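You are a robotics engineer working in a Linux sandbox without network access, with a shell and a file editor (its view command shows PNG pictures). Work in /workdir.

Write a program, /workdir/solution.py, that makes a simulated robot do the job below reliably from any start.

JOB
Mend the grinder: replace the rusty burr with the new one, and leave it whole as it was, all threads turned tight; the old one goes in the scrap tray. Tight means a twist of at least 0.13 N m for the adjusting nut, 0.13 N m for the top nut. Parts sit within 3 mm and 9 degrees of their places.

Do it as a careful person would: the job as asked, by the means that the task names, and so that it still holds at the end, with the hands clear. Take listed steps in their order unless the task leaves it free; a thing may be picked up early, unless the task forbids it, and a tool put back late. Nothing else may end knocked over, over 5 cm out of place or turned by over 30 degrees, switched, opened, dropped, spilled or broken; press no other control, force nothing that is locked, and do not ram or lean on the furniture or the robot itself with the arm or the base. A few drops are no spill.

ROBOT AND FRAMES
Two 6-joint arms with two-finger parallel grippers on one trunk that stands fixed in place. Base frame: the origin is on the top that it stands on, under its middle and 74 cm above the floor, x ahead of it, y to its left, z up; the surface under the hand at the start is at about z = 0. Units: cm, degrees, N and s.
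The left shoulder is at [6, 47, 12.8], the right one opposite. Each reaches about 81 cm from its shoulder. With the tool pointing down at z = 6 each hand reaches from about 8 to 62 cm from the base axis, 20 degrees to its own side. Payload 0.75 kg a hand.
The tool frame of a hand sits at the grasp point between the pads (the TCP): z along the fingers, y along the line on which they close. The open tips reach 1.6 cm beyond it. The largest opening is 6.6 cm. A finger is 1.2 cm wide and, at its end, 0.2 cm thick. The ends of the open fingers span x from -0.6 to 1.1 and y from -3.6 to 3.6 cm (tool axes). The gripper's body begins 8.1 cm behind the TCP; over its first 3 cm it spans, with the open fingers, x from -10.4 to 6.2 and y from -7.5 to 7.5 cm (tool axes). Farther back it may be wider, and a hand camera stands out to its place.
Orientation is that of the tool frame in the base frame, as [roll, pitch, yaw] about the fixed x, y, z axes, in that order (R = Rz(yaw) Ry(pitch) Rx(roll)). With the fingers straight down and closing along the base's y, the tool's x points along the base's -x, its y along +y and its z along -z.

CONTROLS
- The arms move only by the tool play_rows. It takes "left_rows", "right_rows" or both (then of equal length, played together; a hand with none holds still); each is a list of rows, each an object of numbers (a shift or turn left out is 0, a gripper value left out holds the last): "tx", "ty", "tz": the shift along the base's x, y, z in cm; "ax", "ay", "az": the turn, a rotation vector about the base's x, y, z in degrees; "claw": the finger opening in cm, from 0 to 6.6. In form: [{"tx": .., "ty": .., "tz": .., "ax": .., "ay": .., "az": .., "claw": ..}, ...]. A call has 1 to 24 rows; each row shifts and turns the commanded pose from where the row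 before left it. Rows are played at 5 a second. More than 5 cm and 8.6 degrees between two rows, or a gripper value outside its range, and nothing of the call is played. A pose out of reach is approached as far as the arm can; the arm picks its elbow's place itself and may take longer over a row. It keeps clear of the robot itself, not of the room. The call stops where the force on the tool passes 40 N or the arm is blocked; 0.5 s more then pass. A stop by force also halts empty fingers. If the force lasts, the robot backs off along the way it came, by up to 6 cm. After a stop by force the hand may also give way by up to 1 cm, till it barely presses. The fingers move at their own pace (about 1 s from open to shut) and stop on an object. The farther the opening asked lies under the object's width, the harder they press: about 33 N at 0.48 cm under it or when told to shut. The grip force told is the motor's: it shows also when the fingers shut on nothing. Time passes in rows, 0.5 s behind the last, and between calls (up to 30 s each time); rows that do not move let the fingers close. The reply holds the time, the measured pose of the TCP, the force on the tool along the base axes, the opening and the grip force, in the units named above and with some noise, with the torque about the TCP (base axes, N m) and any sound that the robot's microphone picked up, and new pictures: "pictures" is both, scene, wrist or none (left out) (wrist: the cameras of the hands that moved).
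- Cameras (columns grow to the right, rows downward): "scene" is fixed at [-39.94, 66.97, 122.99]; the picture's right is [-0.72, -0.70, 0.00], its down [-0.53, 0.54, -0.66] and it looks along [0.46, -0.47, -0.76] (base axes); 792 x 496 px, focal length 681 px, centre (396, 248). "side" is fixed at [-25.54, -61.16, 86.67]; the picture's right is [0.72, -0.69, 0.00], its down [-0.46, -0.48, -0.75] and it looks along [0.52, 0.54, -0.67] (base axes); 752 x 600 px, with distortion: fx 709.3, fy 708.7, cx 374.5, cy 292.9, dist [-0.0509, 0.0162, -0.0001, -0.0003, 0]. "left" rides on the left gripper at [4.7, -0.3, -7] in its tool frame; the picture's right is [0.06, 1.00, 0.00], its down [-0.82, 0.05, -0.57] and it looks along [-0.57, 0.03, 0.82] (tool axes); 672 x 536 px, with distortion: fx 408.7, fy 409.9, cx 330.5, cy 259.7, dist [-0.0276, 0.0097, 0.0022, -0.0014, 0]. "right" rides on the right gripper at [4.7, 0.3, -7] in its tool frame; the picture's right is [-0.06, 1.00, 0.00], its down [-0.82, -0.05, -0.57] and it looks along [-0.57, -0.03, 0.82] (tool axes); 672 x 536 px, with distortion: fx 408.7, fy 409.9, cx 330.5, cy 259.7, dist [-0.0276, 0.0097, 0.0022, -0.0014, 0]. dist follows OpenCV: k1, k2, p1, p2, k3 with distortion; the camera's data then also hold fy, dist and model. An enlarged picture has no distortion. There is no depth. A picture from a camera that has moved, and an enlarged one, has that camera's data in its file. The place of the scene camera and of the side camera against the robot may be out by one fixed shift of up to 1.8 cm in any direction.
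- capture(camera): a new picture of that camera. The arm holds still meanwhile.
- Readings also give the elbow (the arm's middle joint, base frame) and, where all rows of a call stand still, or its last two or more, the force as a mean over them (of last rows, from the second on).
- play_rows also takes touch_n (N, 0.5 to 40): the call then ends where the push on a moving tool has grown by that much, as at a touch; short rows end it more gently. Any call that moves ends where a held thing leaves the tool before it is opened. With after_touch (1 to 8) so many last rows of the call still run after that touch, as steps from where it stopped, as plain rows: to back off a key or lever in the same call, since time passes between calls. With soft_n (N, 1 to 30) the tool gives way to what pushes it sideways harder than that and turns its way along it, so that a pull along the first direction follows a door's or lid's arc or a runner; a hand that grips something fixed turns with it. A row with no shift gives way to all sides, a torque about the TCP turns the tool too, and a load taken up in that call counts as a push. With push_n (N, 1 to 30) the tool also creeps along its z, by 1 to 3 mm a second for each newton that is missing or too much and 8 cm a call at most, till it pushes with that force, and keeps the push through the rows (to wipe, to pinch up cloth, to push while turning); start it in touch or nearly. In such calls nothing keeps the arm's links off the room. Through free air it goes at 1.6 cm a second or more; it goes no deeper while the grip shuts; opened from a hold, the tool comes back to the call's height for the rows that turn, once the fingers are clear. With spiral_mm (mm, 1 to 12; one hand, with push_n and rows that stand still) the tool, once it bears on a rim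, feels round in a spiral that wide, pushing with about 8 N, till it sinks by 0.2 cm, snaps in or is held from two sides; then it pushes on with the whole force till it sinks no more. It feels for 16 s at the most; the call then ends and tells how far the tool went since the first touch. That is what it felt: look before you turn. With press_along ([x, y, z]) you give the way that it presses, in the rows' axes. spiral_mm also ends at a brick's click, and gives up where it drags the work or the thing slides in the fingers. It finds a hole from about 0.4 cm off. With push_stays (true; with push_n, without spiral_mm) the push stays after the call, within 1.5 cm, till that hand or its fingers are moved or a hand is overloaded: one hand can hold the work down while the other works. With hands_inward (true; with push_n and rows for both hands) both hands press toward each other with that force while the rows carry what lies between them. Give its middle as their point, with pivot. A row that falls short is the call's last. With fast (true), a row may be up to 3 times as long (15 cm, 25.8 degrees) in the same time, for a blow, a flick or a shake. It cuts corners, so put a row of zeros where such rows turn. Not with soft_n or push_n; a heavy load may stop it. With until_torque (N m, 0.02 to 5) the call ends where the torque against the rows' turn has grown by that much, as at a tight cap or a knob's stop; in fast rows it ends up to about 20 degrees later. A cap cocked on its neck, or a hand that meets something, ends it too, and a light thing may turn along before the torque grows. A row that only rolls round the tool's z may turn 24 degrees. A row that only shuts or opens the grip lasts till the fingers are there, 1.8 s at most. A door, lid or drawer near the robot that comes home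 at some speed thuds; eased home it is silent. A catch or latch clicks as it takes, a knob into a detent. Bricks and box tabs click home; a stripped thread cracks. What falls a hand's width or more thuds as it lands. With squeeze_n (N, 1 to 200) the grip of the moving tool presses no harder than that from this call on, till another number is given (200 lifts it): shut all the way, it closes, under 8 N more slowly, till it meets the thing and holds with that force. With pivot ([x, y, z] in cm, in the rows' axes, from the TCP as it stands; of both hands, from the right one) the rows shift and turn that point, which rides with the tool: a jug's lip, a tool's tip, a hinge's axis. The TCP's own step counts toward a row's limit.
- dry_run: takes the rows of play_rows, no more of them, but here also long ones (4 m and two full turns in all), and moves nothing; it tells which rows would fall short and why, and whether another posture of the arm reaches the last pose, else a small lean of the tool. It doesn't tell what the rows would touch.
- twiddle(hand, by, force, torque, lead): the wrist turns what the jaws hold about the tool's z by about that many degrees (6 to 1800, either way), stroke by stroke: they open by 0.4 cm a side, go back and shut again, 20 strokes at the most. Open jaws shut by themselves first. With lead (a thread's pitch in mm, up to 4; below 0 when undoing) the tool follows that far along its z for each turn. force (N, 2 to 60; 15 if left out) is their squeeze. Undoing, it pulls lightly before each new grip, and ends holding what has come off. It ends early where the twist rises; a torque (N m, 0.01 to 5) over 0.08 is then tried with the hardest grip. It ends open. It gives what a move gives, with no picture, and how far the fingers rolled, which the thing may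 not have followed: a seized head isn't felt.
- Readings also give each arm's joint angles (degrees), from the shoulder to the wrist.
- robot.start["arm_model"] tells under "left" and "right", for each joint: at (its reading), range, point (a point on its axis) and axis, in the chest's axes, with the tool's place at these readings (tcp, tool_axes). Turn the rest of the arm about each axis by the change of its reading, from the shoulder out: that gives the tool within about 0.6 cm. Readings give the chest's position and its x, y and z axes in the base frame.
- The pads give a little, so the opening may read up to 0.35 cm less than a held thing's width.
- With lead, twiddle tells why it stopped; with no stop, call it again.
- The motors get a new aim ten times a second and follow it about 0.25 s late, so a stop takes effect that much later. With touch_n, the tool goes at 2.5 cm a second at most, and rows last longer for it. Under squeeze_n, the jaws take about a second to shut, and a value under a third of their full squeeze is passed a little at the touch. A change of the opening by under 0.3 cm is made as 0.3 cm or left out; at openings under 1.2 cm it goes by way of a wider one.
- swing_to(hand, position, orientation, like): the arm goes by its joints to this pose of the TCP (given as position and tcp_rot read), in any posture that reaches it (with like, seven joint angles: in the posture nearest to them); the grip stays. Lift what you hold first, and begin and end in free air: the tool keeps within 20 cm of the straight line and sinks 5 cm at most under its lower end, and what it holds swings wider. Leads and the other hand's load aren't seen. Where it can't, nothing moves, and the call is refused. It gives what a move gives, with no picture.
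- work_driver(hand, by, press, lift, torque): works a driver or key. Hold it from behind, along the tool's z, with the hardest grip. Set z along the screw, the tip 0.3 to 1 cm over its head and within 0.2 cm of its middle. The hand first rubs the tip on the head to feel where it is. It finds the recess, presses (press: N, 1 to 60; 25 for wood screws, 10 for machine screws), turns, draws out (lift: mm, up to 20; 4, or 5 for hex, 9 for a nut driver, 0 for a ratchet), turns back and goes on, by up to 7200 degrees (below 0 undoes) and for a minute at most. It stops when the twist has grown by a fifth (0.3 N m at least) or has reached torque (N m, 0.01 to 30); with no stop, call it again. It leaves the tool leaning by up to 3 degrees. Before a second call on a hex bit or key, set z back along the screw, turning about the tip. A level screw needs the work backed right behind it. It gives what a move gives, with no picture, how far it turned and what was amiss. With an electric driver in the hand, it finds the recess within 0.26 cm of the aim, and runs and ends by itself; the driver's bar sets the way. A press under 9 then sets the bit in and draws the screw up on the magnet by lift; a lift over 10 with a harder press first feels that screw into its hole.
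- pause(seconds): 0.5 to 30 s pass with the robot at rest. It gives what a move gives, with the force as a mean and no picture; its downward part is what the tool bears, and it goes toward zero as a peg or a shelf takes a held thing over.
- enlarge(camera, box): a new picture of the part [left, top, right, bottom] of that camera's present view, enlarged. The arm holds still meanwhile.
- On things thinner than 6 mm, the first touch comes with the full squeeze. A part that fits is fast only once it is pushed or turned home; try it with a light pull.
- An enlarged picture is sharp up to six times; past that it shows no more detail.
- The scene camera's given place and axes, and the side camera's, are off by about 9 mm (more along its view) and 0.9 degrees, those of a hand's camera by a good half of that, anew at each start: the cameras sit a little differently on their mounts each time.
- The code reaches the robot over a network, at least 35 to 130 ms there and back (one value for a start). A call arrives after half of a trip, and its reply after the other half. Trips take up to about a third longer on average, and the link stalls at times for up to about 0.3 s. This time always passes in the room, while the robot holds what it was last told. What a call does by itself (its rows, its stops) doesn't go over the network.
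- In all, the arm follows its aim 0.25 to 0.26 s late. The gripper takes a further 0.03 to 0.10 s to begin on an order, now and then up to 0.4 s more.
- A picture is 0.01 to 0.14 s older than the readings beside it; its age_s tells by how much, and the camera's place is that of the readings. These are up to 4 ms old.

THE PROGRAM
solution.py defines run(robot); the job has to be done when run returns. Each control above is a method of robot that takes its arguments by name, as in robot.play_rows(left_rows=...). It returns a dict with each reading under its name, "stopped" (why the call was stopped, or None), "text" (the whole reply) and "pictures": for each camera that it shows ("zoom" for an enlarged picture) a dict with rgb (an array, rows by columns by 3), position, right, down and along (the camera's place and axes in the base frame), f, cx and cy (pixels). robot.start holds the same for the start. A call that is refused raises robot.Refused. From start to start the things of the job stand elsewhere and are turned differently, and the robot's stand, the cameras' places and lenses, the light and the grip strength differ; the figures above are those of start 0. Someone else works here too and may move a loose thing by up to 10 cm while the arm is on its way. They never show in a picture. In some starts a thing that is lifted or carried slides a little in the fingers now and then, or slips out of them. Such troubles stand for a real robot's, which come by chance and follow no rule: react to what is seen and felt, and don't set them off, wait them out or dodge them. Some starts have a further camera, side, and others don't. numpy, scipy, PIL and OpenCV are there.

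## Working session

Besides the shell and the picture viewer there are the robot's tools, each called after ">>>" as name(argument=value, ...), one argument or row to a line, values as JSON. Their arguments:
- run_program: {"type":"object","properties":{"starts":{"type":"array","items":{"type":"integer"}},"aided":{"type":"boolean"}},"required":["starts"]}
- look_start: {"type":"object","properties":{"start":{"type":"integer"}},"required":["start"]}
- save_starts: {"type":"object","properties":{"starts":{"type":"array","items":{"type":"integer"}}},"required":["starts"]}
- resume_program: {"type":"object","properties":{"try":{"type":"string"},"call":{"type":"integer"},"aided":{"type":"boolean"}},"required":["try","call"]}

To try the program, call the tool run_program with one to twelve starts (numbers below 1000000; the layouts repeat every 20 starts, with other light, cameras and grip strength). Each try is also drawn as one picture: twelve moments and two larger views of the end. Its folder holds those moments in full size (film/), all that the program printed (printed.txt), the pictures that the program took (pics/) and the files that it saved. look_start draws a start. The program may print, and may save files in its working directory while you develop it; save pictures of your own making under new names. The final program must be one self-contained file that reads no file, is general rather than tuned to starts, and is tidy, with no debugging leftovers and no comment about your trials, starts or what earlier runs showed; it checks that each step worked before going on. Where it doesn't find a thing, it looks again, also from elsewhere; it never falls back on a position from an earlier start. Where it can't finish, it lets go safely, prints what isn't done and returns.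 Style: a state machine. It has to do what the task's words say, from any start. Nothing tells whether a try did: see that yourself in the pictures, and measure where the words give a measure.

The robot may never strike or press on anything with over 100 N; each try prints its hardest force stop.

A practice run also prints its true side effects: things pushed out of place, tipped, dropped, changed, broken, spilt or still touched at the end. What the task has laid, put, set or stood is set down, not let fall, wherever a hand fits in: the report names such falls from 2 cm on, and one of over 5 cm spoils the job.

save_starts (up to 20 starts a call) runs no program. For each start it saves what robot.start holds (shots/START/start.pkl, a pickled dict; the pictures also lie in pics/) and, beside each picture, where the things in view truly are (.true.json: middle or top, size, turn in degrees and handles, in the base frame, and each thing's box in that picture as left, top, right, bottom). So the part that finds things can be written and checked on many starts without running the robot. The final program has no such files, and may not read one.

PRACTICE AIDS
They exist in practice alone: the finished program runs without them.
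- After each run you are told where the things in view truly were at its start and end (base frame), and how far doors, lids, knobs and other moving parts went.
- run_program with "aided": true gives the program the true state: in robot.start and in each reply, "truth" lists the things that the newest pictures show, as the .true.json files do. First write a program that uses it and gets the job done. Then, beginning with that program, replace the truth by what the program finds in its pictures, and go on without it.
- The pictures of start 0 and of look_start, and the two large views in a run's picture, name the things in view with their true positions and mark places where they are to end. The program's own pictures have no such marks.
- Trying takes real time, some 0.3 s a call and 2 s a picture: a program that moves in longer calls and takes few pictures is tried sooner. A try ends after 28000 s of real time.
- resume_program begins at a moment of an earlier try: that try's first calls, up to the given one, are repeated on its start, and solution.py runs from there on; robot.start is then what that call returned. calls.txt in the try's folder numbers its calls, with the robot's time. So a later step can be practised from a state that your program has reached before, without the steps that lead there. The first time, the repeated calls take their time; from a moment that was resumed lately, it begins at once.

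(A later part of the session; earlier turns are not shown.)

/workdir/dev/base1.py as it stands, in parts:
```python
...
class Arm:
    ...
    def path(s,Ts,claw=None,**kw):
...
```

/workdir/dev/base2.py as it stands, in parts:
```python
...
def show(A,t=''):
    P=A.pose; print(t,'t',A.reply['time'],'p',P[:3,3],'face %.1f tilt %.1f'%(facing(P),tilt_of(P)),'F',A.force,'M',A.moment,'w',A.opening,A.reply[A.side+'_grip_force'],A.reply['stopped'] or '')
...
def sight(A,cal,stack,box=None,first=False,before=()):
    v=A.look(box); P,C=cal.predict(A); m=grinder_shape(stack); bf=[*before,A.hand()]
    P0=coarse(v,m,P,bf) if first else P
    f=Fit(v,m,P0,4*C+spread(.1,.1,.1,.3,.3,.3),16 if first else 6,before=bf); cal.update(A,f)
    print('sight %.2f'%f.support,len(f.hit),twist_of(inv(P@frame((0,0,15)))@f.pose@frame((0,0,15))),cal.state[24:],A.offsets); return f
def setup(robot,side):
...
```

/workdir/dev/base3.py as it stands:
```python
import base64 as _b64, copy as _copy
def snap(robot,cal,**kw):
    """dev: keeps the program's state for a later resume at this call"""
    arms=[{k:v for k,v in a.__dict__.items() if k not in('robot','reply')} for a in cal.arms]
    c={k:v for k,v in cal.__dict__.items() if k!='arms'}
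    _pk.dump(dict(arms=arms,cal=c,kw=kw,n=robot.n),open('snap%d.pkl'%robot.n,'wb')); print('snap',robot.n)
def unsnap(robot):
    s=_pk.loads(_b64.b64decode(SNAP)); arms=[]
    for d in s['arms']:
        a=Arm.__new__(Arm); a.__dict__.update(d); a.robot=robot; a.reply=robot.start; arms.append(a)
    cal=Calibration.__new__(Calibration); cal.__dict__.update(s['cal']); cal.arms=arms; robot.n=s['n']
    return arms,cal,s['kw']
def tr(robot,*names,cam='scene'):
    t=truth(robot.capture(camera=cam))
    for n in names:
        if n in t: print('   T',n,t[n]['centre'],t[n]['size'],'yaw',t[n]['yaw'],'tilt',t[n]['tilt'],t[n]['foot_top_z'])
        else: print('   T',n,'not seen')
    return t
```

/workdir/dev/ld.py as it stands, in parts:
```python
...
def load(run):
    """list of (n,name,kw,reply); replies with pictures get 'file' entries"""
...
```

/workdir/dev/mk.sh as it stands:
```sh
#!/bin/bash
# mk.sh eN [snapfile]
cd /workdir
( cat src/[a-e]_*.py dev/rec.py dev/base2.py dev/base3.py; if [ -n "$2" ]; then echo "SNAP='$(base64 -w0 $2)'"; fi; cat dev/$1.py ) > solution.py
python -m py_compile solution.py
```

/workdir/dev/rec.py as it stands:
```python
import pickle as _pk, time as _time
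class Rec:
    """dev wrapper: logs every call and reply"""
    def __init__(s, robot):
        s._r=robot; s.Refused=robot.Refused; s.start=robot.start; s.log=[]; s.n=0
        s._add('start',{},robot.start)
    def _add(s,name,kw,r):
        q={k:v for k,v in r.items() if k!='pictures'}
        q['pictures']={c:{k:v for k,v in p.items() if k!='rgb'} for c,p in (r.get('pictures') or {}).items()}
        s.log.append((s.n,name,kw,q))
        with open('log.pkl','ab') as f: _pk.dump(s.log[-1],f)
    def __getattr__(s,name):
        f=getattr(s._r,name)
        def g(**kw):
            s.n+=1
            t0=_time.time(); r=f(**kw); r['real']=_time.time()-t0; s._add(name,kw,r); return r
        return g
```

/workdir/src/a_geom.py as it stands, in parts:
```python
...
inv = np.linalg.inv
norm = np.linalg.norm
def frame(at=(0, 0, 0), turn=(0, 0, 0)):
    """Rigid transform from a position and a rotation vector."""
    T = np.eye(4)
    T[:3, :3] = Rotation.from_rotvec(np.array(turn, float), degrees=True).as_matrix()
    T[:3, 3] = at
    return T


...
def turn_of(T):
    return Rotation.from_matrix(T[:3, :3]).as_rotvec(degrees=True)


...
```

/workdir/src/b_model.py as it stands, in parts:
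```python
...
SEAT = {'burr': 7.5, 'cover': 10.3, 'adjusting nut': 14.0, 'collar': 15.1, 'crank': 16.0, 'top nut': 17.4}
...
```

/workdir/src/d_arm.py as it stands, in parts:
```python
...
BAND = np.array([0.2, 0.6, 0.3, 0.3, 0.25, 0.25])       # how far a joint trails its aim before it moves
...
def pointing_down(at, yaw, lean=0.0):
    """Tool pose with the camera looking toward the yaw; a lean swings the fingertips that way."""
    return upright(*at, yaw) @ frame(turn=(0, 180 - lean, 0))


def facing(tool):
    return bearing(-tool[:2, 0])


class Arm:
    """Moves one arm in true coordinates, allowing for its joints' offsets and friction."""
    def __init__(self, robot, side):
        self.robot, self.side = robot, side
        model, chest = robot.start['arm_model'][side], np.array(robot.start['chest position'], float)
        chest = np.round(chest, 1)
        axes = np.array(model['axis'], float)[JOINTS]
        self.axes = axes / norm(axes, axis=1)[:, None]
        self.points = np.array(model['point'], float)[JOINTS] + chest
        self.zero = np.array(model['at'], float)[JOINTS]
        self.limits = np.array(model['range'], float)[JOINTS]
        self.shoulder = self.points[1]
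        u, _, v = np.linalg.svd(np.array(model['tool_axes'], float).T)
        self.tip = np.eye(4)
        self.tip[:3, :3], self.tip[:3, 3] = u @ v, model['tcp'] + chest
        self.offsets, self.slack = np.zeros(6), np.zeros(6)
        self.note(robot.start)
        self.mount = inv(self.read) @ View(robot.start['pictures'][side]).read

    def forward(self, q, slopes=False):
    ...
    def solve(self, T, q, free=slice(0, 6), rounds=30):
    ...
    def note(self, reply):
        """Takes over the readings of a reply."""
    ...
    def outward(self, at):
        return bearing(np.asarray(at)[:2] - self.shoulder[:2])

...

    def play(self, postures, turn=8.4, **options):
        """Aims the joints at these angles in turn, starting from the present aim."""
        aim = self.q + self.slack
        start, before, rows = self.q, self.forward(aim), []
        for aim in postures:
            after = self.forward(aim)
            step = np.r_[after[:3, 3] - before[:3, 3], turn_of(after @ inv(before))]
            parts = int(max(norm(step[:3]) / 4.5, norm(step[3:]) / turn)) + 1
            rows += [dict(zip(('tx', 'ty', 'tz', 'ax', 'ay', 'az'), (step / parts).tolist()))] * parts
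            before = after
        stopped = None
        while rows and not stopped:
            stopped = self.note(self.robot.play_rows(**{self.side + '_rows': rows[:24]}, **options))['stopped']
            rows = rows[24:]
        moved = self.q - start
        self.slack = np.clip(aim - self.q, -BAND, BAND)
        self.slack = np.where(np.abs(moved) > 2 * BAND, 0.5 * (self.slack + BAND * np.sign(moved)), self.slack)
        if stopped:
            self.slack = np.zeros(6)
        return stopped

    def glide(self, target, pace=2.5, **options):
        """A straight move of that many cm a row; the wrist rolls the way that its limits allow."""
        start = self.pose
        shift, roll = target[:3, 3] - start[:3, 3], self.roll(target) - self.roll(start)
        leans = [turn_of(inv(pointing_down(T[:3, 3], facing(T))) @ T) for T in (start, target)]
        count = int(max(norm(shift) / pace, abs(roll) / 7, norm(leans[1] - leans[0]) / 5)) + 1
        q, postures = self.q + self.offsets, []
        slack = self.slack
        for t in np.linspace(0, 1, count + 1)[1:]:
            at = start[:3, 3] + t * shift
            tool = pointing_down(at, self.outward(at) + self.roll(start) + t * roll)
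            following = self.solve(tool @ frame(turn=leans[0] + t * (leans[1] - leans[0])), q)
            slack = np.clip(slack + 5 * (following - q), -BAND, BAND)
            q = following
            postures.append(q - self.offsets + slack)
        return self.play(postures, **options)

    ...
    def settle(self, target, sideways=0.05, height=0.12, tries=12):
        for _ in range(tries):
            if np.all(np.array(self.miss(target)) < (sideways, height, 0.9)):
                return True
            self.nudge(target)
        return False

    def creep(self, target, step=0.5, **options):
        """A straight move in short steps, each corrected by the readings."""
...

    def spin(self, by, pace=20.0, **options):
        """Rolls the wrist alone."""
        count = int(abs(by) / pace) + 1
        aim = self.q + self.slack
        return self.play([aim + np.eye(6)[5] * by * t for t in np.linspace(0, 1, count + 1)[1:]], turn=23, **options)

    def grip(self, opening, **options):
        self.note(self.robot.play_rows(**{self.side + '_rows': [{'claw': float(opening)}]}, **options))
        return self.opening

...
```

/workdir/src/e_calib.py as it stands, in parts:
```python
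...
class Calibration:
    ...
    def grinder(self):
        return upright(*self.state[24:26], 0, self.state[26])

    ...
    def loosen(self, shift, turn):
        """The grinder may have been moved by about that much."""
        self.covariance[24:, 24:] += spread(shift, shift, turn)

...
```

>>> resume_program(
  try="runs/008_start3",
  call=30,
  aided=true,
)

```text
start 3: the program ran to its end; ended at 100 s after 71 calls; force stops 0; side effects: none; picture: runs/009_start3/film.png
truly, at the start (base frame, cm): grinder middle [27.2, 11.2, 9.3], turned -105.0 degrees; burr middle [12.9, -10.0, 1.8], turned -121.0 degrees; hopper cover middle [27.5, 11.1, 12.2], turned -105.0 degrees; locking collar middle [27.5, 11.1, 15.5], turned -105.0 degrees; grinder crank middle [26.4, 7.0, 17.9], turned -105.0 degrees; adjusting nut middle [27.5, 11.1, 14.6], turned -105.0 degrees; top nut middle [27.5, 11.1, 18.4], turned -105.0 degrees; boxmill scrap top [30.6, -9.0, 0.4], turned -120.0 degrees; leaflet middle [53.7, 23.5, 13.3], turned -108.0 degrees; scrap tray middle [30.6, -9.0, 1.1], turned -120.0 degrees
truly, at the end (base frame, cm): grinder middle [27.2, 12.2, 9.3], turned -94.0 degrees; burr middle [12.9, -10.0, 1.8], turned -121.0 degrees; hopper cover middle [27.5, 12.2, 12.2], turned -94.0 degrees; locking collar middle [27.5, 12.3, 15.6], turned -94.0 degrees; grinder crank middle [27.1, 7.9, 17.7], turned -94.0 degrees; adjusting nut middle [27.5, 12.2, 14.6], turned -94.0 degrees; top nut middle [27.5, 12.2, 18.7], turned 14.0 degrees; boxmill scrap top [30.6, -9.0, 0.4], turned -120.0 degrees; scrap tray middle [30.6, -9.0, 1.1], turned -120.0 degrees; leaflet middle [53.7, 23.5, 13.3], turned -108.0 degrees
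27.7, 11.4, 18.6] [2.5, 2.5, 2.0] yaw -21.0 tilt 0 [17.6, 19.6]
   T grinder [27.5, 11.4, 9.3] [13.6, 14.2, 18.6] yaw -102.0 tilt 0 [0.0, 18.7]
  spun t 78.9 p [27.6  11.39 19.56] face 94.1 tilt 2.2 F [ 0.   1.7 -0.6] M [-0.03  0.23 -0.03] w 2.35 29.6 
  q [ 61.15  11.45  81.26  -3.75  85.97 149.6 ] 7.790274381637573
   T top nut [27.7, 11.4, 18.6] [2.5, 2.5, 2.0] yaw 78.0 tilt 0 [17.6, 19.6]
   T grinder [27.5, 11.4, 9.3] [13.6, 14.2, 18.6] yaw -102.0 tilt 0 [0.0, 18.6]
snap 78
open t 80.1 p [27.44 11.31 19.55] face 94.3 tilt 2.2 F [-1.4  2.  -1.5] M [-0.04 -0.08 -0.05] w 4.15 0.1 
   T top nut [27.7, 11.4, 18.6] [2.5, 2.5, 2.0] yaw 78.0 tilt 0 [17.6, 19.6]
   T grinder [27.5, 11.4, 9.3] [13.6, 14.2, 18.6] yaw -102.0 tilt 0 [0.0, 18.6]
back t 84.1 p [27.33 11.22 19.68] face 154.6 tilt 2.3 F [ 0.6 -0.5  0.3] M [0.12 0.02 0.01] w 4.15 0.1 
sight 0.64 277 [-0.07  0.12  0.09  0.62 -0.06  1.7 ] [  27.48   11.36 -102.8 ] [-1.51  0.56 -0.47  1.95  2.4   4.09]
set t 92.1 p [27.46 11.38 19.54] face 154.3 tilt 0.1 F [ 3.9 -5.3  0.7] M [ 0.01 -0.03  0.01] w 4.15 0.1 
  q [  60.45   10.48   82.48   -2.01   84.45 -150.93]
shut t 93.3 p [27.42 11.43 19.54] face 154.4 tilt 0.3 F [ 0.8 -2.6 -0.4] M [-0.09 -0.09  0.03] w 2.35 30.0 
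  spun t 95.1 p [27.31 11.41 19.71] face -106.4 tilt 1.5 F [ 2.3 -2.1  0.5] M [-0.17 -0.03 -0.05] w 2.35 29.9 
  q [ 61.31  10.48  82.16  -3.44  85.12 -50.65] 5.202996730804443
   T top nut [27.5, 11.6, 18.8] [2.5, 2.5, 2.0] yaw 178.0 tilt 1 [17.8, 19.9]
   T grinder [27.4, 11.6, 9.5] [13.6, 14.2, 18.6] yaw -101.0 tilt 1 [0.0, 19.0]
  spun t 96.9 p [27.52 11.89 19.64] face -5.9 tilt 2.8 F [-0.8  6.4 -7.6] M [-0.37 -0.07  0.  ] w 2.38 29.3 
  q [61.   10.99 81.61 -3.99 86.75 49.53] 5.732837438583374
   T top nut [27.5, 12.0, 18.8] [2.5, 2.5, 2.0] yaw -81.0 tilt 1 [17.7, 19.8]
   T grinder [27.2, 12.1, 9.4] [13.6, 14.2, 18.6] yaw -94.0 tilt 1 [0.0, 18.8]
  spun t 98.8 p [27.31 12.03 19.68] face 93.8 tilt 5.1 F [-3.2  9.8 -6.5] M [-0.01  0.16 -0.04] w 2.35 30.3 
  q [ 61.66  12.05  80.16  -5.04  89.31 149.82] 6.0049498081207275
   T top nut [27.5, 11.9, 18.8] [2.5, 2.5, 2.0] yaw 18.0 tilt 1 [17.8, 19.8]
   T grinder [27.2, 12.1, 9.4] [13.6, 14.2, 18.6] yaw -94.0 tilt 1 [0.0, 18.8]
snap 99
open t 100.0 p [27.24 11.7  19.94] face 93.9 tilt 4.7 F [-1.7  3.1 -1.1] M [ 0.04 -0.01  0.02] w 4.15 0.0 
   T top nut [27.5, 12.2, 18.7] [2.5, 2.5, 2.0] yaw 14.0 tilt 0 [17.7, 19.7]
   T grinder [27.2, 12.2, 9.3] [13.6, 14.2, 18.6] yaw -94.0 tilt 0 [0.0, 18.6]
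```

```bash
cd /workdir && grep -v "T grinder" runs/009_start3/printed.txt | cut -c1-200 | head -70; python - <<'EOF'
import sys; sys.path.insert(0,'dev')
from ld import *
L=load('runs/009_start3'); t=None
for n,name,kw,r in L[1:40]:
    print(n,name,len(kw.get('left_rows',[])),r.get('time'),round(r['real'],1))
EOF
```

```text
['stopped', 'text', 'time', 'left_position', 'left_tcp_rot', 'left_wrist_force', 'left_moment', 'left_opening', 'left_grip_force', 'left_joint angles', 'left_elbow', 'right_position', 'right_tcp_rot',
back t 36.0 p [27.2  11.22 19.67] face 154.8 tilt 2.3 F [-1.5  4.  -2.2] M [-0.15  0.   -0.02] w 4.22 0.0 
sight 0.82 290 [ 0.1  -0.09  0.03  0.11  0.14 -0.14] [  27.38   11.13 -104.15] [-1.48  0.49 -0.46  1.83  2.37  4.14]
set t 39.9 p [27.41 11.15 19.31] face 154.9 tilt 0.5 F [-0.3  1.8 -1.5] M [-0.07 -0.04 -0.01] w 4.22 0.1 
  q [  60.8    10.7    82.71   -2.21   83.78 -149.94]
shut t 41.2 p [27.37 11.12 19.31] face 154.7 tilt 0.5 F [ 1.8 -0.1  0. ] M [0.12 0.04 0.01] w 2.35 29.2 
  spun t 43.0 p [27.37 11.11 19.34] face -105.7 tilt 1.8 F [-0.7  3.1  0.6] M [-0.09  0.15  0.01] w 2.35 29.8 
  q [ 61.36  11.89  81.01  -3.21  86.01 -49.94] 8.520877361297607
   T top nut [27.5, 11.1, 18.4] [2.5, 2.5, 2.0] yaw -4.0 tilt 0 [17.4, 19.4]
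  spun t 45.0 p [27.32 11.08 19.34] face -5.2 tilt 3.2 F [-2.2  4.1  0.2] M [-0.53  0.1  -0.02] w 2.38 30.2 
  q [61.74 12.77 79.81 -3.79 87.57 50.93] 6.623631238937378
   T top nut [27.5, 11.1, 18.4] [2.5, 2.5, 2.0] yaw 98.0 tilt 0 [17.4, 19.5]
  spun t 46.8 p [27.36 11.04 19.37] face 94.3 tilt 4.1 F [ 1.2 -1.5  2.4] M [0.13 0.14 0.  ] w 2.35 30.0 
  q [ 61.73  13.58  78.62  -3.84  88.9  150.33] 8.062586784362793
   T top nut [27.5, 11.1, 18.5] [2.5, 2.5, 2.0] yaw -162.0 tilt 0 [17.5, 19.5]
snap 45
open t 47.9 p [27.36 11.04 19.37] face 94.7 tilt 4.1 F [-1.6  1.8 -0.5] M [-0.05 -0.08 -0.03] w 4.25 0.0 
   T top nut [27.5, 11.1, 18.5] [2.5, 2.5, 2.0] yaw -162.0 tilt 0 [17.5, 19.5]
back t 51.8 p [27.34 11.13 19.38] face 154.9 tilt 4.8 F [ 0.6 -1.   1.5] M [ 0.09  0.1  -0.03] w 4.25 0.0 
sight 0.84 288 [-0.02 -0.06  0.03  0.19  0.08 -0.07] [  27.33   11.17 -104.2 ] [-1.51  0.52 -0.47  1.87  2.38  4.11]
set t 54.3 p [27.33 11.16 19.39] face 154.5 tilt 0.4 F [ 2.3 -3.5 -1.2] M [-0.07 -0.07  0.  ] w 4.25 0.1 
  q [  60.89   10.98   82.1    -2.21   84.66 -150.27]
shut t 55.3 p [27.3  11.17 19.48] face 154.5 tilt 0.2 F [ 2.6 -5.4  1.8] M [0.25 0.   0.  ] w 2.38 30.0 
  spun t 57.1 p [27.39 11.29 19.59] face -105.9 tilt 1.5 F [ 1.2 -1.1 -2.3] M [-0.23 -0.17 -0.04] w 2.38 29.7 
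  q [ 61.25  11.06  81.64  -3.28  85.47 -50.23] 7.465845346450806
   T top nut [27.5, 11.4, 18.6] [2.5, 2.5, 2.0] yaw -62.0 tilt 1 [17.6, 19.6]
  spun t 59.0 p [27.39 11.36 19.66] face -5.7 tilt 2.0 F [ 1.7  1.2 -1.2] M [-0.32  0.05 -0.04] w 2.38 29.9 
  q [61.33 11.26 81.23 -3.5  86.15 50.02] 7.708469390869141
   T top nut [27.5, 11.4, 18.6] [2.5, 2.5, 2.0] yaw 38.0 tilt 1 [17.6, 19.7]
  spun t 60.8 p [27.4  11.39 19.7 ] face 94.1 tilt 3.1 F [ 1.1  1.8 -6.1] M [-0.18  0.1  -0.06] w 2.38 30.1 
  q [ 61.51  12.09  80.03  -3.96  87.74 149.95] 7.822589159011841
   T top nut [27.6, 11.4, 18.6] [2.5, 2.5, 2.0] yaw 138.0 tilt 1 [17.6, 19.6]
snap 59
open t 61.9 p [27.33 11.41 19.69] face 94.2 tilt 3.3 F [-1.3  3.3 -1.4] M [-0.1  -0.11 -0.03] w 4.18 0.0 
   T top nut [27.7, 11.4, 18.6] [2.5, 2.5, 2.0] yaw 138.0 tilt 0 [17.6, 19.6]
back t 65.8 p [27.34 11.22 19.84] face 154.8 tilt 3.9 F [ 2.3 -2.9  2.1] M [ 0.14  0.06 -0.01] w 4.18 0.1 
sight 0.34 285 [-0.17 -0.01 -0.1  -0.15  0.15  0.08] [  27.37   11.31 -104.09] [-1.5   0.48 -0.51  1.88  2.36  4.12]
set t 72.1 p [27.38 11.3  19.52] face 154.7 tilt 0.1 F [-1.7  2.4 -2. ] M [-0.11 -0.1  -0.03] w 4.18 0.0 
  q [  60.56   10.62   82.47   -1.85   84.46 -150.44]
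shut t 73.1 p [27.54 11.37 19.51] face 154.7 tilt 0.4 F [ 0.5 -0.6  0.6] M [-0.01  0.15  0.01] w 2.35 30.6 
  spun t 74.9 p [27.55 11.23 19.56] face -106.1 tilt 1.7 F [1.3 0.8 0.5] M [-0.22  0.09 -0.04] w 2.35 30.0 
  q [ 61.19  11.31  81.46  -3.49  85.44 -50.47] 7.3353424072265625
   T top nut [27.7, 11.4, 18.6] [2.5, 2.5, 2.0] yaw -123.0 tilt 0 [17.6, 19.6]
  spun t 77.0 p [27.64 11.3  19.59] face -5.7 tilt 2.1 F [ 2.6  0.2 -0.2] M [-0.1   0.04 -0.02] w 2.35 30.5 
  q [61.21 11.42 81.26 -3.8  85.7  49.94] 8.814437627792358
   T top nut [27.7, 11.4, 18.6] [2.5, 2.5, 2.0] yaw -21.0 tilt 0 [17.6, 19.6]
  spun t 78.9 p [27.6  11.39 19.56] face 94.1 tilt 2.2 F [ 0.   1.7 -0.6] M [-0.03  0.23 -0.03] w 2.35 29.6 
  q [ 61.15  11.45  81.26  -3.75  85.97 149.6 ] 7.790274381637573
   T top nut [27.7, 11.4, 18.6] [2.5, 2.5, 2.0] yaw 78.0 tilt 0 [17.6, 19.6]
snap 78
open t 80.1 p [27.44 11.31 19.55] face 94.3 tilt 2.2 F [-1.4  2.  -1.5] M [-0.04 -0.08 -0.05] w 4.15 0.1 
   T top nut [27.7, 11.4, 18.6] [2.5, 2.5, 2.0] yaw 78.0 tilt 0 [17.6, 19.6]
back t 84.1 p [27.33 11.22 19.68] face 154.6 tilt 2.3 F [ 0.6 -0.5  0.3] M [0.12 0.02 0.01] w 4.15 0.1 
sight 0.64 277 [-0.07  0.12  0.09  0.62 -0.06  1.7 ] [  27.48   11.36 -102.8 ] [-1.51  0.56 -0.47  1.95  2.4   4.09]
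set t 92.1 p [27.46 11.38 19.54] face 154.3 tilt 0.1 F [ 3.9 -5.3  0.7] M [ 0.01 -0.03  0.01] w 4.15 0.1 
  q [  60.45   10.48   82.48   -2.01   84.45 -150.93]
shut t 93.3 p [27.42 11.43 19.54] face 154.4 tilt 0.3 F [ 0.8 -2.6 -0.4] M [-0.09 -0.09  0.03] w 2.35 30.0 
  spun t 95.1 p [27.31 11.41 19.71] face -106.4 tilt 1.5 F [ 2.3 -2.1  0.5] M [-0.17 -0.03 -0.05] w 2.35 29.9 
  q [ 61.31  10.48  82.16  -3.44  85.12 -50.65] 5.202996730804443
   T top nut [27.5, 11.6, 18.8] [2.5, 2.5, 2.0] yaw 178.0 tilt 1 [17.8, 19.9]
  spun t 96.9 p [27.52 11.89 19.64] face -5.9 tilt 2.8 F [-0.8  6.4 -7.6] M [-0.37 -0.07  0.  ] w 2.38 29.3 
  q [61.   10.99 81.61 -3.99 86.75 49.53] 5.732837438583374
   T top nut [27.5, 12.0, 18.8] [2.5, 2.5, 2.0] yaw -81.0 tilt 1 [17.7, 19.8]
  spun t 98.8 p [27.31 12.03 19.68] face 93.8 tilt 5.1 F [-3.2  9.8 -6.5] M [-0.01  0.16 -0.04] w 2.35 30.3 
  q [ 61.66  12.05  80.16  -5.04  89.31 149.82] 6.0049498081207275
   T top nut [27.5, 11.9, 18.8] [2.5, 2.5, 2.0] yaw 18.0 tilt 1 [17.8, 19.8]
snap 99
open t 100.0 p [27.24 11.7  19.94] face 93.9 tilt 4.7 F [-1.7  3.1 -1.1] M [ 0.04 -0.01  0.02] w 4.15 0.0 
   T top nut [27.5, 12.2, 18.7] [2.5, 2.5, 2.0] yaw 14.0 tilt 0 [17.7, 19.7]
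31 play_rows 1 33.8 0.9
32 play_rows 8 36.0 1.9
33 play_rows 1 36.7 0.6
34 play_rows 1 37.5 0.6
35 play_rows 1 38.3 0.6
36 play_rows 1 39.1 0.6
37 play_rows 1 39.9 1.0
38 capture 0 None 1.0
39 play_rows 1 41.2 3.4
40 play_rows 6 43.0 8.5
41 capture 0 None 1.1
42 play_rows 6 45.0 6.6
43 capture 0 None 1.3
44 play_rows 6 46.8 8.1
45 capture 0 None 1.2
46 play_rows 1 47.9 2.1
47 capture 0 None 0.9
48 play_rows 16 51.8 2.7
49 play_rows 1 52.6 0.9
50 play_rows 1 53.3 0.7
51 capture 0 None 0.8
52 play_rows 1 54.3 0.6
53 play_rows 1 55.3 2.5
54 play_rows 6 57.1 7.5
55 capture 0 None 1.2
56 play_rows 6 59.0 7.7
57 capture 0 None 1.2
58 play_rows 6 60.8 7.8
59 capture 0 None 1.1
60 play_rows 1 61.9 2.3
61 capture 0 None 0.9
62 play_rows 16 65.8 2.7
63 play_rows 1 66.5 0.9
64 play_rows 1 67.3 0.6
65 play_rows 1 68.1 0.6
66 play_rows 1 68.9 0.6
67 capture 0 None 1.0
68 play_rows 1 69.8 0.7
69 play_rows 1 70.6 0.6
```

```bash
cd /workdir && cat > dev/dr.py <<'EOF'
import sys; sys.path.insert(0,'dev')
from gm import *
exec(open('src/d_arm.py').read())
L=load('runs/008_start3')[:31]+load('runs/009_start3')[1:]
class R: start=L[0][3]
for c,p in R.start['pictures'].items(): p['rgb']=cv2.imread(p['file'])
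A=Arm(R,'left'); C=A.read.copy(); print(C)
if len(sys.argv)>1: C[:3,:3]=pointing_down((0,0,0),0)[:3,:3]
qc=A.q.copy()
for n,name,kw,r in L[1:]:
    if name!='play_rows': continue
    for row in kw['left_rows']:
        C[:3,3]+=[row.get(k,0) for k in('tx','ty','tz')]; C[:3,:3]=frame(turn=[row.get(k,0) for k in('ax','ay','az')])[:3,:3]@C[:3,:3]; qc=A.solve(C,qc)
    A.note(r); print(n,len(kw['left_rows']),(qc-A.q).round(2),(C[:3,3]-A.read[:3,3]).round(2),A.q.round(1))
EOF
python dev/dr.py 1
```

```text
[[-1.     0.004 -0.01  28.56 ]
 [ 0.003  1.     0.011 20.84 ]
 [ 0.01   0.01  -1.    31.75 ]
 [ 0.     0.     0.     1.   ]]
1 8 [ 0.24 -1.1   0.93 -0.1  -1.37 -0.07] [-0.13 -0.01  0.19] [ 58.7  -1.2  81.5   1.  100.2  -0.3]
4 12 [-0.16 -0.06 -0.18  0.12 -1.18  0.07] [ 0.33 -0.32  0.15] [ 53.4   9.2  74.7  -0.5  95.1 -80.6]
6 22 [ 0.11 -0.32  0.34 -0.11 -0.95  0.47] [ 0.03 -0.17  0.06] [67.6 10.6 72.3 -2.7 97.2 73.3]
8 1 [ 0.11 -0.32  0.34 -0.11 -0.95  0.47] [ 0.03 -0.17  0.06] [67.6 10.6 72.3 -2.7 97.2 73.3]
9 11 [-0.24 -0.12  0.76  0.21 -1.42 -0.17] [ 0.2  -0.14 -0.3 ] [60.3 11.8 76.5 -0.7 90.5 -3.8]
10 1 [ 0.28 -1.39  0.68 -0.51 -1.3   0.16] [-0.02 -0.02  0.69] [60.3 11.8 77.4 -1.3 89.4 -4. ]
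11 1 [ 0.27 -1.25  0.32 -0.36 -0.9   0.58] [-0.07 -0.04  0.77] [60.4 10.7 77.6 -1.3 89.1 -3.9]
13 2 [-0.07 -0.12  0.66 -0.17 -1.25  0.34] [ 0.19 -0.11 -0.25] [60.3 10.8 78.2 -1.4 88.5 -3.8]
14 2 [ 0.37 -0.1   0.89 -0.2  -1.4   0.4 ] [-0.1  -0.25 -0.38] [60.3 10.9 78.9 -1.4 87.8 -3.9]
15 2 [ 0.34 -0.44  1.27 -0.21 -1.66  0.45] [-0.12 -0.15 -0.33] [60.4 10.9 79.5 -1.4 87.1 -4. ]
16 2 [ 0.2  -0.53  1.1  -0.19 -1.71  0.32] [-0.01 -0.15 -0.17] [60.5 10.9 80.9 -1.5 86.  -3.9]
17 2 [-0.04 -0.11  0.75 -0.23 -1.24  0.57] [ 0.16 -0.07 -0.3 ] [60.4 11.  82.  -1.4 84.6 -4.1]
18 2 [ 0.03  0.07  0.5  -0.18 -1.    0.21] [ 0.12 -0.12 -0.31] [60.4 11.1 82.6 -1.5 84.4 -3.9]
19 1 [ 0.09 -0.3   0.14  0.01 -1.2   0.15] [ 0.1  -0.32  0.17] [60.4 11.1 82.5 -1.7 84.5 -3.7]
20 1 [ 0.11 -0.4  -0.2  -0.03 -0.88  0.21] [ 0.1  -0.33  0.42] [60.8 11.1 82.6 -1.8 84.1 -3.7]
21 1 [-0.22 -1.28 -0.24 -0.12 -1.06  0.11] [ 0.32 -0.16  1.11] [60.7 11.1 82.5 -1.8 84.2 -3.5]
22 1 [-0.12 -1.44  0.14 -0.11 -1.13  0.3 ] [ 0.19 -0.08  1.02] [60.5 11.2 82.1 -1.8 84.2 -3.6]
23 1 [ 0.26 -1.38  0.61 -0.18 -1.03  0.17] [-0.13 -0.03  0.72] [60.5 10.9 82.2 -1.8 84.1 -3.4]
24 1 [ 0.12 -1.09  0.52 -0.1  -0.88  0.33] [-0.06 -0.01  0.55] [60.7 10.9 82.6 -1.9 83.9 -3.5]
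25 1 [ 0.01 -1.5   0.69 -0.17 -1.13  0.48] [0.02 0.06 0.76] [60.5 10.9 82.6 -1.9 84.1 -3.7]
26 1 [ 0.41 -1.2   0.54 -0.2  -1.13  0.41] [-0.18 -0.16  0.62] [60.5 10.9 82.6 -1.9 84.1 -3.7]
27 1 [ 0.18 -1.05  0.44 -0.11 -1.1   0.29] [-0.03 -0.13  0.56] [60.9 10.9 82.6 -2.1 84.  -3.6]
28 1 [-0.22 -0.97  0.41 -0.07 -1.11  0.36] [ 0.22 -0.01  0.52] [60.9 10.9 82.6 -2.2 84.  -3.6]
29 1 [ 0.02 -0.97  0.4  -0.25 -1.1   0.38] [ 0.12 -0.06  0.52] [60.5 10.9 82.6 -2.1 84.  -3.6]
30 1 [ 0.06 -0.92  0.39 -0.04 -1.11  0.32] [ 0.03 -0.13  0.49] [60.9 10.9 82.6 -2.3 84.  -3.6]
31 1 [ 0.04 -0.9   0.37 -0.04 -1.11  0.3 ] [ 0.05 -0.13  0.49] [60.9 10.9 82.6 -2.3 84.  -3.6]
32 8 [ 0.   -0.13  0.02  0.04 -0.86 -0.31] [ 0.12 -0.25  0.09] [  60.3   12.1   80.1   -1.    87.5 -150.2]
33 1 [ 0.   -1.61  0.98  0.03 -1.68 -0.02] [ 0.   -0.03  0.69] [  60.7   11.9   81.7   -2.1   84.8 -150.4]
34 1 [-0.34 -1.7   1.21  0.2  -1.63  0.2 ] [0.11 0.17 0.64] [  60.8   11.1   82.1   -2.2   84.2 -150.1]
35 1 [-0.45 -1.39  0.8   0.19 -1.29  0.05] [0.22 0.15 0.61] [  60.8   10.7   82.8   -2.2   84.  -150.1]
36 1 [-0.14 -0.39  0.28  0.12 -1.22  0.32] [ 0.19 -0.21  0.16] [  60.4   10.7   82.7   -2.1   83.8 -150.4]
37 1 [ 0.02 -0.1  -0.08  0.2  -0.7   0.34] [ 0.05 -0.27  0.13] [  60.8   10.7   82.7   -2.2   83.8 -149.9]
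39 1 [-0.   -0.07 -0.12  0.11 -0.64  0.52] [ 0.09 -0.24  0.13] [  60.8   10.7   82.7   -2.1   83.7 -150.1]
40 6 [ 0.14 -0.2   0.1  -0.23 -0.91  1.11] [ 0.1  -0.23  0.11] [ 61.4  11.9  81.   -3.2  86.  -49.9]
42 6 [ 0.1  -0.1  -0.07 -0.38 -0.63  0.61] [ 0.17 -0.18  0.12] [61.7 12.8 79.8 -3.8 87.6 50.9]
44 6 [-0.16 -0.26  0.16  0.24 -0.76  0.89] [ 0.11 -0.13  0.1 ] [ 61.7  13.6  78.6  -3.8  88.9 150.3]
46 1 [-0.16 -0.28  0.19  0.24 -0.79  0.5 ] [ 0.11 -0.13  0.1 ] [ 61.7  13.6  78.6  -3.8  88.9 150.7]
48 16 [-0.09 -0.49  0.5   0.19 -1.45 -0.31] [ 0.12 -0.23  0.09] [  61.8   13.9   78.1   -4.    89.8 -149.1]
49 1 [-0.28 -1.17  0.67  0.6  -1.3  -0.03] [ 0.02 -0.05  0.52] [  60.9   11.6   82.1   -2.3   84.  -150.4]
50 1 [-0.23 -1.29  0.69  0.46 -1.02 -0.1 ] [-0.02  0.06  0.59] [  60.9   11.1   82.1   -2.3   84.4 -150.2]
52 1 [-0.12 -1.44  0.89  0.33 -1.37  0.04] [-0.04  0.02  0.6 ] [  60.9   11.    82.1   -2.2   84.7 -150.3]
53 1 [-0.11 -1.19  0.72  0.25 -1.17  0.05] [-0.01  0.01  0.51] [  60.9   10.7   82.3   -2.1   84.5 -150.3]
54 6 [ 0.24 -0.65  0.16 -0.13 -0.56  0.84] [-0.09 -0.12  0.4 ] [ 61.2  11.1  81.6  -3.3  85.5 -50.2]
56 6 [ 0.33 -0.39 -0.07 -0.26 -0.38  0.78] [-0.08 -0.18  0.33] [61.3 11.3 81.2 -3.5 86.1 50. ]
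58 6 [ 0.16 -0.43  0.02  0.18 -0.53  0.83] [-0.1 -0.2  0.3] [ 61.5  12.1  80.   -4.   87.7 150. ]
60 1 [ 0.09 -0.49  0.09  0.2  -0.77  0.66] [-0.03 -0.22  0.31] [ 61.6  12.1  80.   -4.   88.  150.1]
62 16 [ 0.13 -0.96  1.03 -0.1  -1.42  0.04] [-0.05 -0.03  0.17] [  61.8   12.9   78.7   -4.1   89.1 -149.1]
63 1 [-0.14 -1.54  1.14  0.36 -1.47  0.23] [-0.07  0.08  0.54] [  61.    11.4   82.3   -2.4   84.3 -150.3]
64 1 [-0.19 -1.45  0.79  0.16 -1.26  0.34] [0.05 0.07 0.66] [  61.    10.6   82.6   -2.3   84.2 -150.3]
65 1 [-0.26 -1.2   0.49  0.11 -1.28  0.36] [ 0.19 -0.03  0.65] [  61.    10.6   82.6   -2.3   84.2 -150.3]
66 1 [-0.34 -1.08  0.4   0.24 -1.31  0.06] [ 0.23 -0.07  0.61] [  61.    10.6   82.5   -2.5   84.2 -150. ]
68 1 [-0.18 -1.45  0.84  0.37 -1.1   0.24] [-0.06  0.1   0.63] [  60.4   10.4   82.9   -1.9   84.  -150.7]
69 1 [ 0.09 -0.08 -0.03  0.16 -0.83  0.31] [ 0.03 -0.32  0.09] [  60.6   10.4   82.9   -1.8   84.3 -150.7]
70 1 [-0.07 -0.04 -0.07  0.16 -0.96  0.41] [ 0.18 -0.31  0.09] [  60.4   10.5   82.7   -1.9   84.3 -150.7]
71 1 [ 0.16 -0.48  0.31  0.08 -1.21  0.13] [-0.   -0.29  0.21] [  60.6   10.6   82.5   -1.9   84.5 -150.4]
72 1 [ 0.24 -0.4   0.18  0.4  -0.99  0.18] [-0.16 -0.36  0.22] [  60.5   10.5   82.6   -2.2   84.2 -150.5]
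73 6 [ 0.37 -0.35  0.2  -0.1  -0.66  1.17] [-0.15 -0.22  0.16] [ 61.2  11.3  81.5  -3.5  85.4 -50.5]
75 6 [ 0.42 -0.22  0.06  0.08 -0.46  0.83] [-0.24 -0.27  0.13] [61.2 11.4 81.3 -3.8 85.7 49.9]
77 6 [ 0.36 -0.12 -0.14  0.27 -0.48  1.03] [-0.22 -0.36  0.16] [ 61.2  11.5  81.3  -3.7  86.  149.6]
79 1 [ 0.12 -0.11 -0.16  0.28 -0.49  0.58] [-0.06 -0.28  0.17] [ 61.4  11.4  81.3  -3.8  86.  150. ]
81 16 [-0.02 -0.26  0.28  0.17 -0.97  0.03] [ 0.06 -0.2   0.05] [  61.6   11.6   80.8   -3.8   86.5 -149.4]
82 1 [-0.27 -1.24  1.04  0.49 -1.57 -0.15] [0.03 0.01 0.38] [  60.8   11.6   81.6   -2.2   85.  -150.3]
83 1 [-0.23 -1.53  0.99  0.3  -1.27  0.09] [0.   0.14 0.61] [  60.7   11.1   82.1   -2.1   84.9 -150.4]
84 1 [-0.15 -1.61  0.88  0.16 -1.31  0.1 ] [0.01 0.09 0.73] [  60.7   10.8   82.3   -2.1   84.9 -150.4]
85 1 [-0.12 -1.44  0.25  0.24 -1.23  0.09] [ 0.08 -0.13  0.94] [  60.7   10.6   82.3   -2.1   84.8 -150.4]
86 1 [-0.1  -0.3   0.16  0.18 -1.14  0.09] [ 0.16 -0.26  0.15] [  60.7   10.6   82.3   -2.1   84.7 -150.4]
88 1 [-0.16 -0.55  0.4   0.09 -1.35  0.44] [ 0.19 -0.18  0.22] [  60.4   10.5   82.    -2.    84.8 -150.7]
89 1 [ 0.03 -0.22  0.75  0.19 -1.27  0.14] [-0.01 -0.16 -0.22] [  60.5   10.6   82.2   -2.    84.7 -150.6]
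90 1 [-0.18 -0.14  0.56  0.19 -1.03  0.43] [ 0.12 -0.08 -0.18] [  60.4   10.5   82.2   -2.    84.5 -150.8]
91 1 [ 0.2  -1.41  0.94  0.2  -1.16  0.29] [-0.25  0.    0.55] [  60.4   10.5   82.2   -2.    84.5 -150.8]
92 1 [ 0.2  -1.43  0.85  0.18 -1.21  0.37] [-0.22 -0.04  0.61] [  60.5   10.5   82.5   -2.    84.4 -150.9]
93 1 [ 0.09 -1.23  0.58  0.38 -1.01  0.13] [-0.18 -0.08  0.61] [  60.6   10.3   82.7   -2.2   84.2 -150.7]
94 6 [ 0.21 -0.6   0.04 -0.22 -0.34  1.1 ] [-0.05 -0.07  0.43] [ 61.3  10.5  82.2  -3.4  85.1 -50.6]
96 6 [ 0.69 -0.47 -0.31 -0.04 -0.77  1.11] [-0.27 -0.54  0.51] [61.  11.  81.6 -4.  86.7 49.5]
98 6 [ 0.45 -0.26 -0.6   0.15 -1.01  1.23] [-0.08 -0.67  0.49] [ 61.7  12.1  80.2  -5.   89.3 149.8]
100 1 [ 0.22 -0.41  0.15 -0.03 -1.15  0.92] [ 0.   -0.34  0.22] [ 61.9  12.2  79.4  -4.9  89.5 150.1]
```

```bash
cd /workdir
python - <<'EOF'
s=open('src/d_arm.py').read()
a=s.index("    def play(self"); b=s.index("    def glide(")
s=s[:a]+'''    def play(self, postures, turn=8.4, **options):
        """Aims the joints at these angles in turn, over and above what they sag."""
        sag = self.aim - self.q - self.slack
        start, before, rows = self.q, self.forward(self.aim), []
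        for posture in postures:
            self.aim = posture + sag
            after = self.forward(self.aim)
            step = np.r_[after[:3, 3] - before[:3, 3], turn_of(after @ inv(before))]
            parts = int(max(norm(step[:3]) / 4.5, norm(step[3:]) / turn)) + 1
            rows += [dict(zip(('tx', 'ty', 'tz', 'ax', 'ay', 'az'), (step / parts).tolist()))] * parts
            before = after
        stopped = None
        while rows and not stopped:
            stopped = self.note(self.robot.play_rows(**{self.side + '_rows': rows[:24]}, **options))['stopped']
            rows = rows[24:]
        moved = self.q - start
        self.slack = np.clip(self.aim - sag - self.q, -BAND, BAND)
        self.slack = np.where(np.abs(moved) > 2 * BAND, 0.5 * (self.slack + BAND * np.sign(moved)), self.slack)
        if stopped:
            self.aim, self.slack = self.q + sag, np.zeros(6)
        return stopped

'''+s[b:]
s=s.replace('''        self.note(robot.start)
''','''        self.note(robot.start)
        self.aim = self.solve(pointing_down(self.read[:3, 3], 0), self.q)
''')
a=s.index("    def spin(self"); b=s.index("    def grip(")
s=s[:a]+'''    def spin(self, by, pace=23.0, **options):
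        """Rolls the wrist while the other joints rest in the middle of their friction bands."""
        count = int(abs(by) / pace) + 1
        roll = np.eye(6)[5] * (by + BAND[5] * np.sign(by))
        return self.play([self.q + roll * t for t in np.linspace(0, 1, count + 1)[1:]], turn=23.9, **options)

'''+s[b:]
open('src/d_arm.py','w').write(s)
EOF
cat > dev/e7.py <<'EOF'
def run(robot):
    robot=Rec(robot)
    A,cal,stack=setup(robot,'left'); c=cal.grinder[:2,3]; o=A.outward(c)
    A.grip(3.8)
    T=pointing_down([*c,22],o-160); A.glide(T); A.settle(T); sight(A,cal,stack); c=cal.grinder[:2,3]
    T=pointing_down([*c,19.3],o-160); A.creep(T); 
    z=17.4
    for s in range(10):
        A.spin(-160-A.q[5]); show(A,'back')
        SEAT['top nut']=z
        sight(A,cal,stack); c=cal.grinder[:2,3]
        T=pointing_down([*c,z+1.9],facing(A.pose)); n=robot.n; A.settle(T,.08,.15); show(A,'set %d'%(robot.n-n))
        A.grip(0); show(A,'shut')
        A.spin(320); show(A,'  spun'); print('  e',A.aim-A.q,A.reply['real'])
        tr(robot,'top nut','grinder',cam='left')
        snap(robot,cal)
        A.grip(3.8); t=tr(robot,'top nut',cam='left'); cal.loosen(.05,.5); z=t['top nut']['foot_top_z'][0]
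EOF
dev/mk.sh e7
```

```text
(no output)
```

>>> run_program(
  starts=[3],
  aided=true,
)

```text
start 3: the program crashed; ended at 31 s after 24 calls; force stops 0; side effects: boxmill nut is still touched; picture: runs/010_start3/film.png
truly, at the start (base frame, cm): grinder middle [27.2, 11.2, 9.3], turned -105.0 degrees; burr middle [12.9, -10.0, 1.8], turned -121.0 degrees; hopper cover middle [27.5, 11.1, 12.2], turned -105.0 degrees; locking collar middle [27.5, 11.1, 15.5], turned -105.0 degrees; grinder crank middle [26.4, 7.0, 17.9], turned -105.0 degrees; adjusting nut middle [27.5, 11.1, 14.6], turned -105.0 degrees; top nut middle [27.5, 11.1, 18.4], turned -105.0 degrees; boxmill scrap top [30.6, -9.0, 0.4], turned -120.0 degrees; leaflet middle [53.7, 23.5, 13.3], turned -108.0 degrees; scrap tray middle [30.6, -9.0, 1.1], turned -120.0 degrees
truly, at the end (base frame, cm): grinder middle [27.2, 11.2, 9.3], turned -105.0 degrees; burr middle [12.9, -10.0, 1.8], turned -121.0 degrees; hopper cover middle [27.5, 11.1, 12.2], turned -105.0 degrees; locking collar middle [27.5, 11.1, 15.5], turned -105.0 degrees; grinder crank middle [26.4, 7.0, 17.9], turned -105.0 degrees; adjusting nut middle [27.5, 11.1, 14.6], turned -105.0 degrees; top nut middle [27.5, 11.1, 18.4], turned -105.0 degrees; boxmill scrap top [30.6, -9.0, 0.4], turned -120.0 degrees; scrap tray middle [30.6, -9.0, 1.1], turned -120.0 degrees; leaflet middle [53.7, 23.5, 13.3], turned -108.0 degrees
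mount 0.7035398230088495 [-0.39  0.03  0.17  0.27 -0.18 -0.19] [0.01 0.01 0.02 0.13 0.13 0.19]
sight 0.91 317 [ 1.12  0.23  0.31  2.66 -0.48 -4.53] [  27.49   11.1  -105.04] [-1.47  0.53 -0.55  1.56  2.21  3.3 ]
sight 0.90 370 [-0.16  0.03 -0.09  0.33  0.12  0.14] [  27.44   11.13 -104.76] [-1.35  0.58 -0.69  1.67  2.49  3.64]
sight 0.91 306 [ 0.08 -0.02  0.12  0.06  0.15  0.04] [  27.44   11.12 -104.69] [-1.42  0.51 -0.5   1.72  2.35  3.66]
sight 0.85 292 [ 0.07 -0.11  0.    0.2   0.07 -0.04] [  27.42   11.12 -104.49] [-1.53  0.55 -0.53  1.77  2.38  3.83]
back t 27.8 p [27.35 11.18 19.14] face 144.3 tilt 0.2 F [ 1.2 -2.6 -0.4] M [-0.01 -0.04  0.03] w 3.81 0.0 
sight 0.81 275 [ 0.02 -0.03 -0.02  0.04  0.06 -0.  ] [  27.42   11.12 -104.47] [-1.57  0.53 -0.54  1.79  2.37  3.83]
set 2 t 29.6 p [27.42 11.14 19.29] face 144.7 tilt 0.1 F [-0.1  1.3 -2.8] M [-0.06 -0.05  0.  ] w 3.81 0.0 
shut t 30.8 p [27.47 11.16 19.29] face 144.7 tilt 0.1 F [ 0.6  0.1 -0.1] M [0.11 0.08 0.03] w 2.38 30.1 
Traceback (most recent call last):
  File "solution.py", line 618, in run
    A.spin(320); show(A,'  spun'); print('  e',A.aim-A.q,A.reply['real'])
    ~~~~~~^^^^^
  File "solution.py", line 457, in spin
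    return self.play([self.q + roll * t for t in np.linspace(0, 1, count + 1)[1:]], turn=23.9, **options)
           ~~~~~~~~~^^^^^^^^^^^^^^^^^^^^^^^^^^^^^^^^^^^^^^^^^^^^^^^^^^^^^^^^^^^^^^^^^^^^^^^^^^^^^^^^^^^^^
  File "solution.py", line 394, in play
    stopped = self.note(self.robot.play_rows(**{self.side + '_rows': rows[:24]}, **options))['stopped']
                        ~~~~~~~~~~~~~~~~~~~~^^^^^^^^^^^^^^^^^^^^^^^^^^^^^^^^^^^^^^^^^^^^^^^
  File "solution.py", line 551, in g
    t0=_time.time(); r=f(**kw); r['real']=_time.time()-t0; s._add(name,kw,r); return r
                       ~^^^^^^
Refused: row 1 steps farther than a row can; nothing moved
```

```bash
cd /workdir && python - <<'EOF'
s=open('src/d_arm.py').read()
s=s.replace("def play(self, postures, turn=8.4, **options):","def play(self, postures, **options):")
s=s.replace('''            self.aim = posture + sag
''','''            turn = 23.9 if np.allclose(self.aim[:5], (posture + sag)[:5]) else 8.4
            self.aim = posture + sag
''')
s=s.replace("for t in np.linspace(0, 1, count + 1)[1:]], turn=23.9, **options)","for t in np.linspace(0, 1, count + 1)], **options)")
open('src/d_arm.py','w').write(s)
EOF
dev/mk.sh e7
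```

```text
(no output)
```

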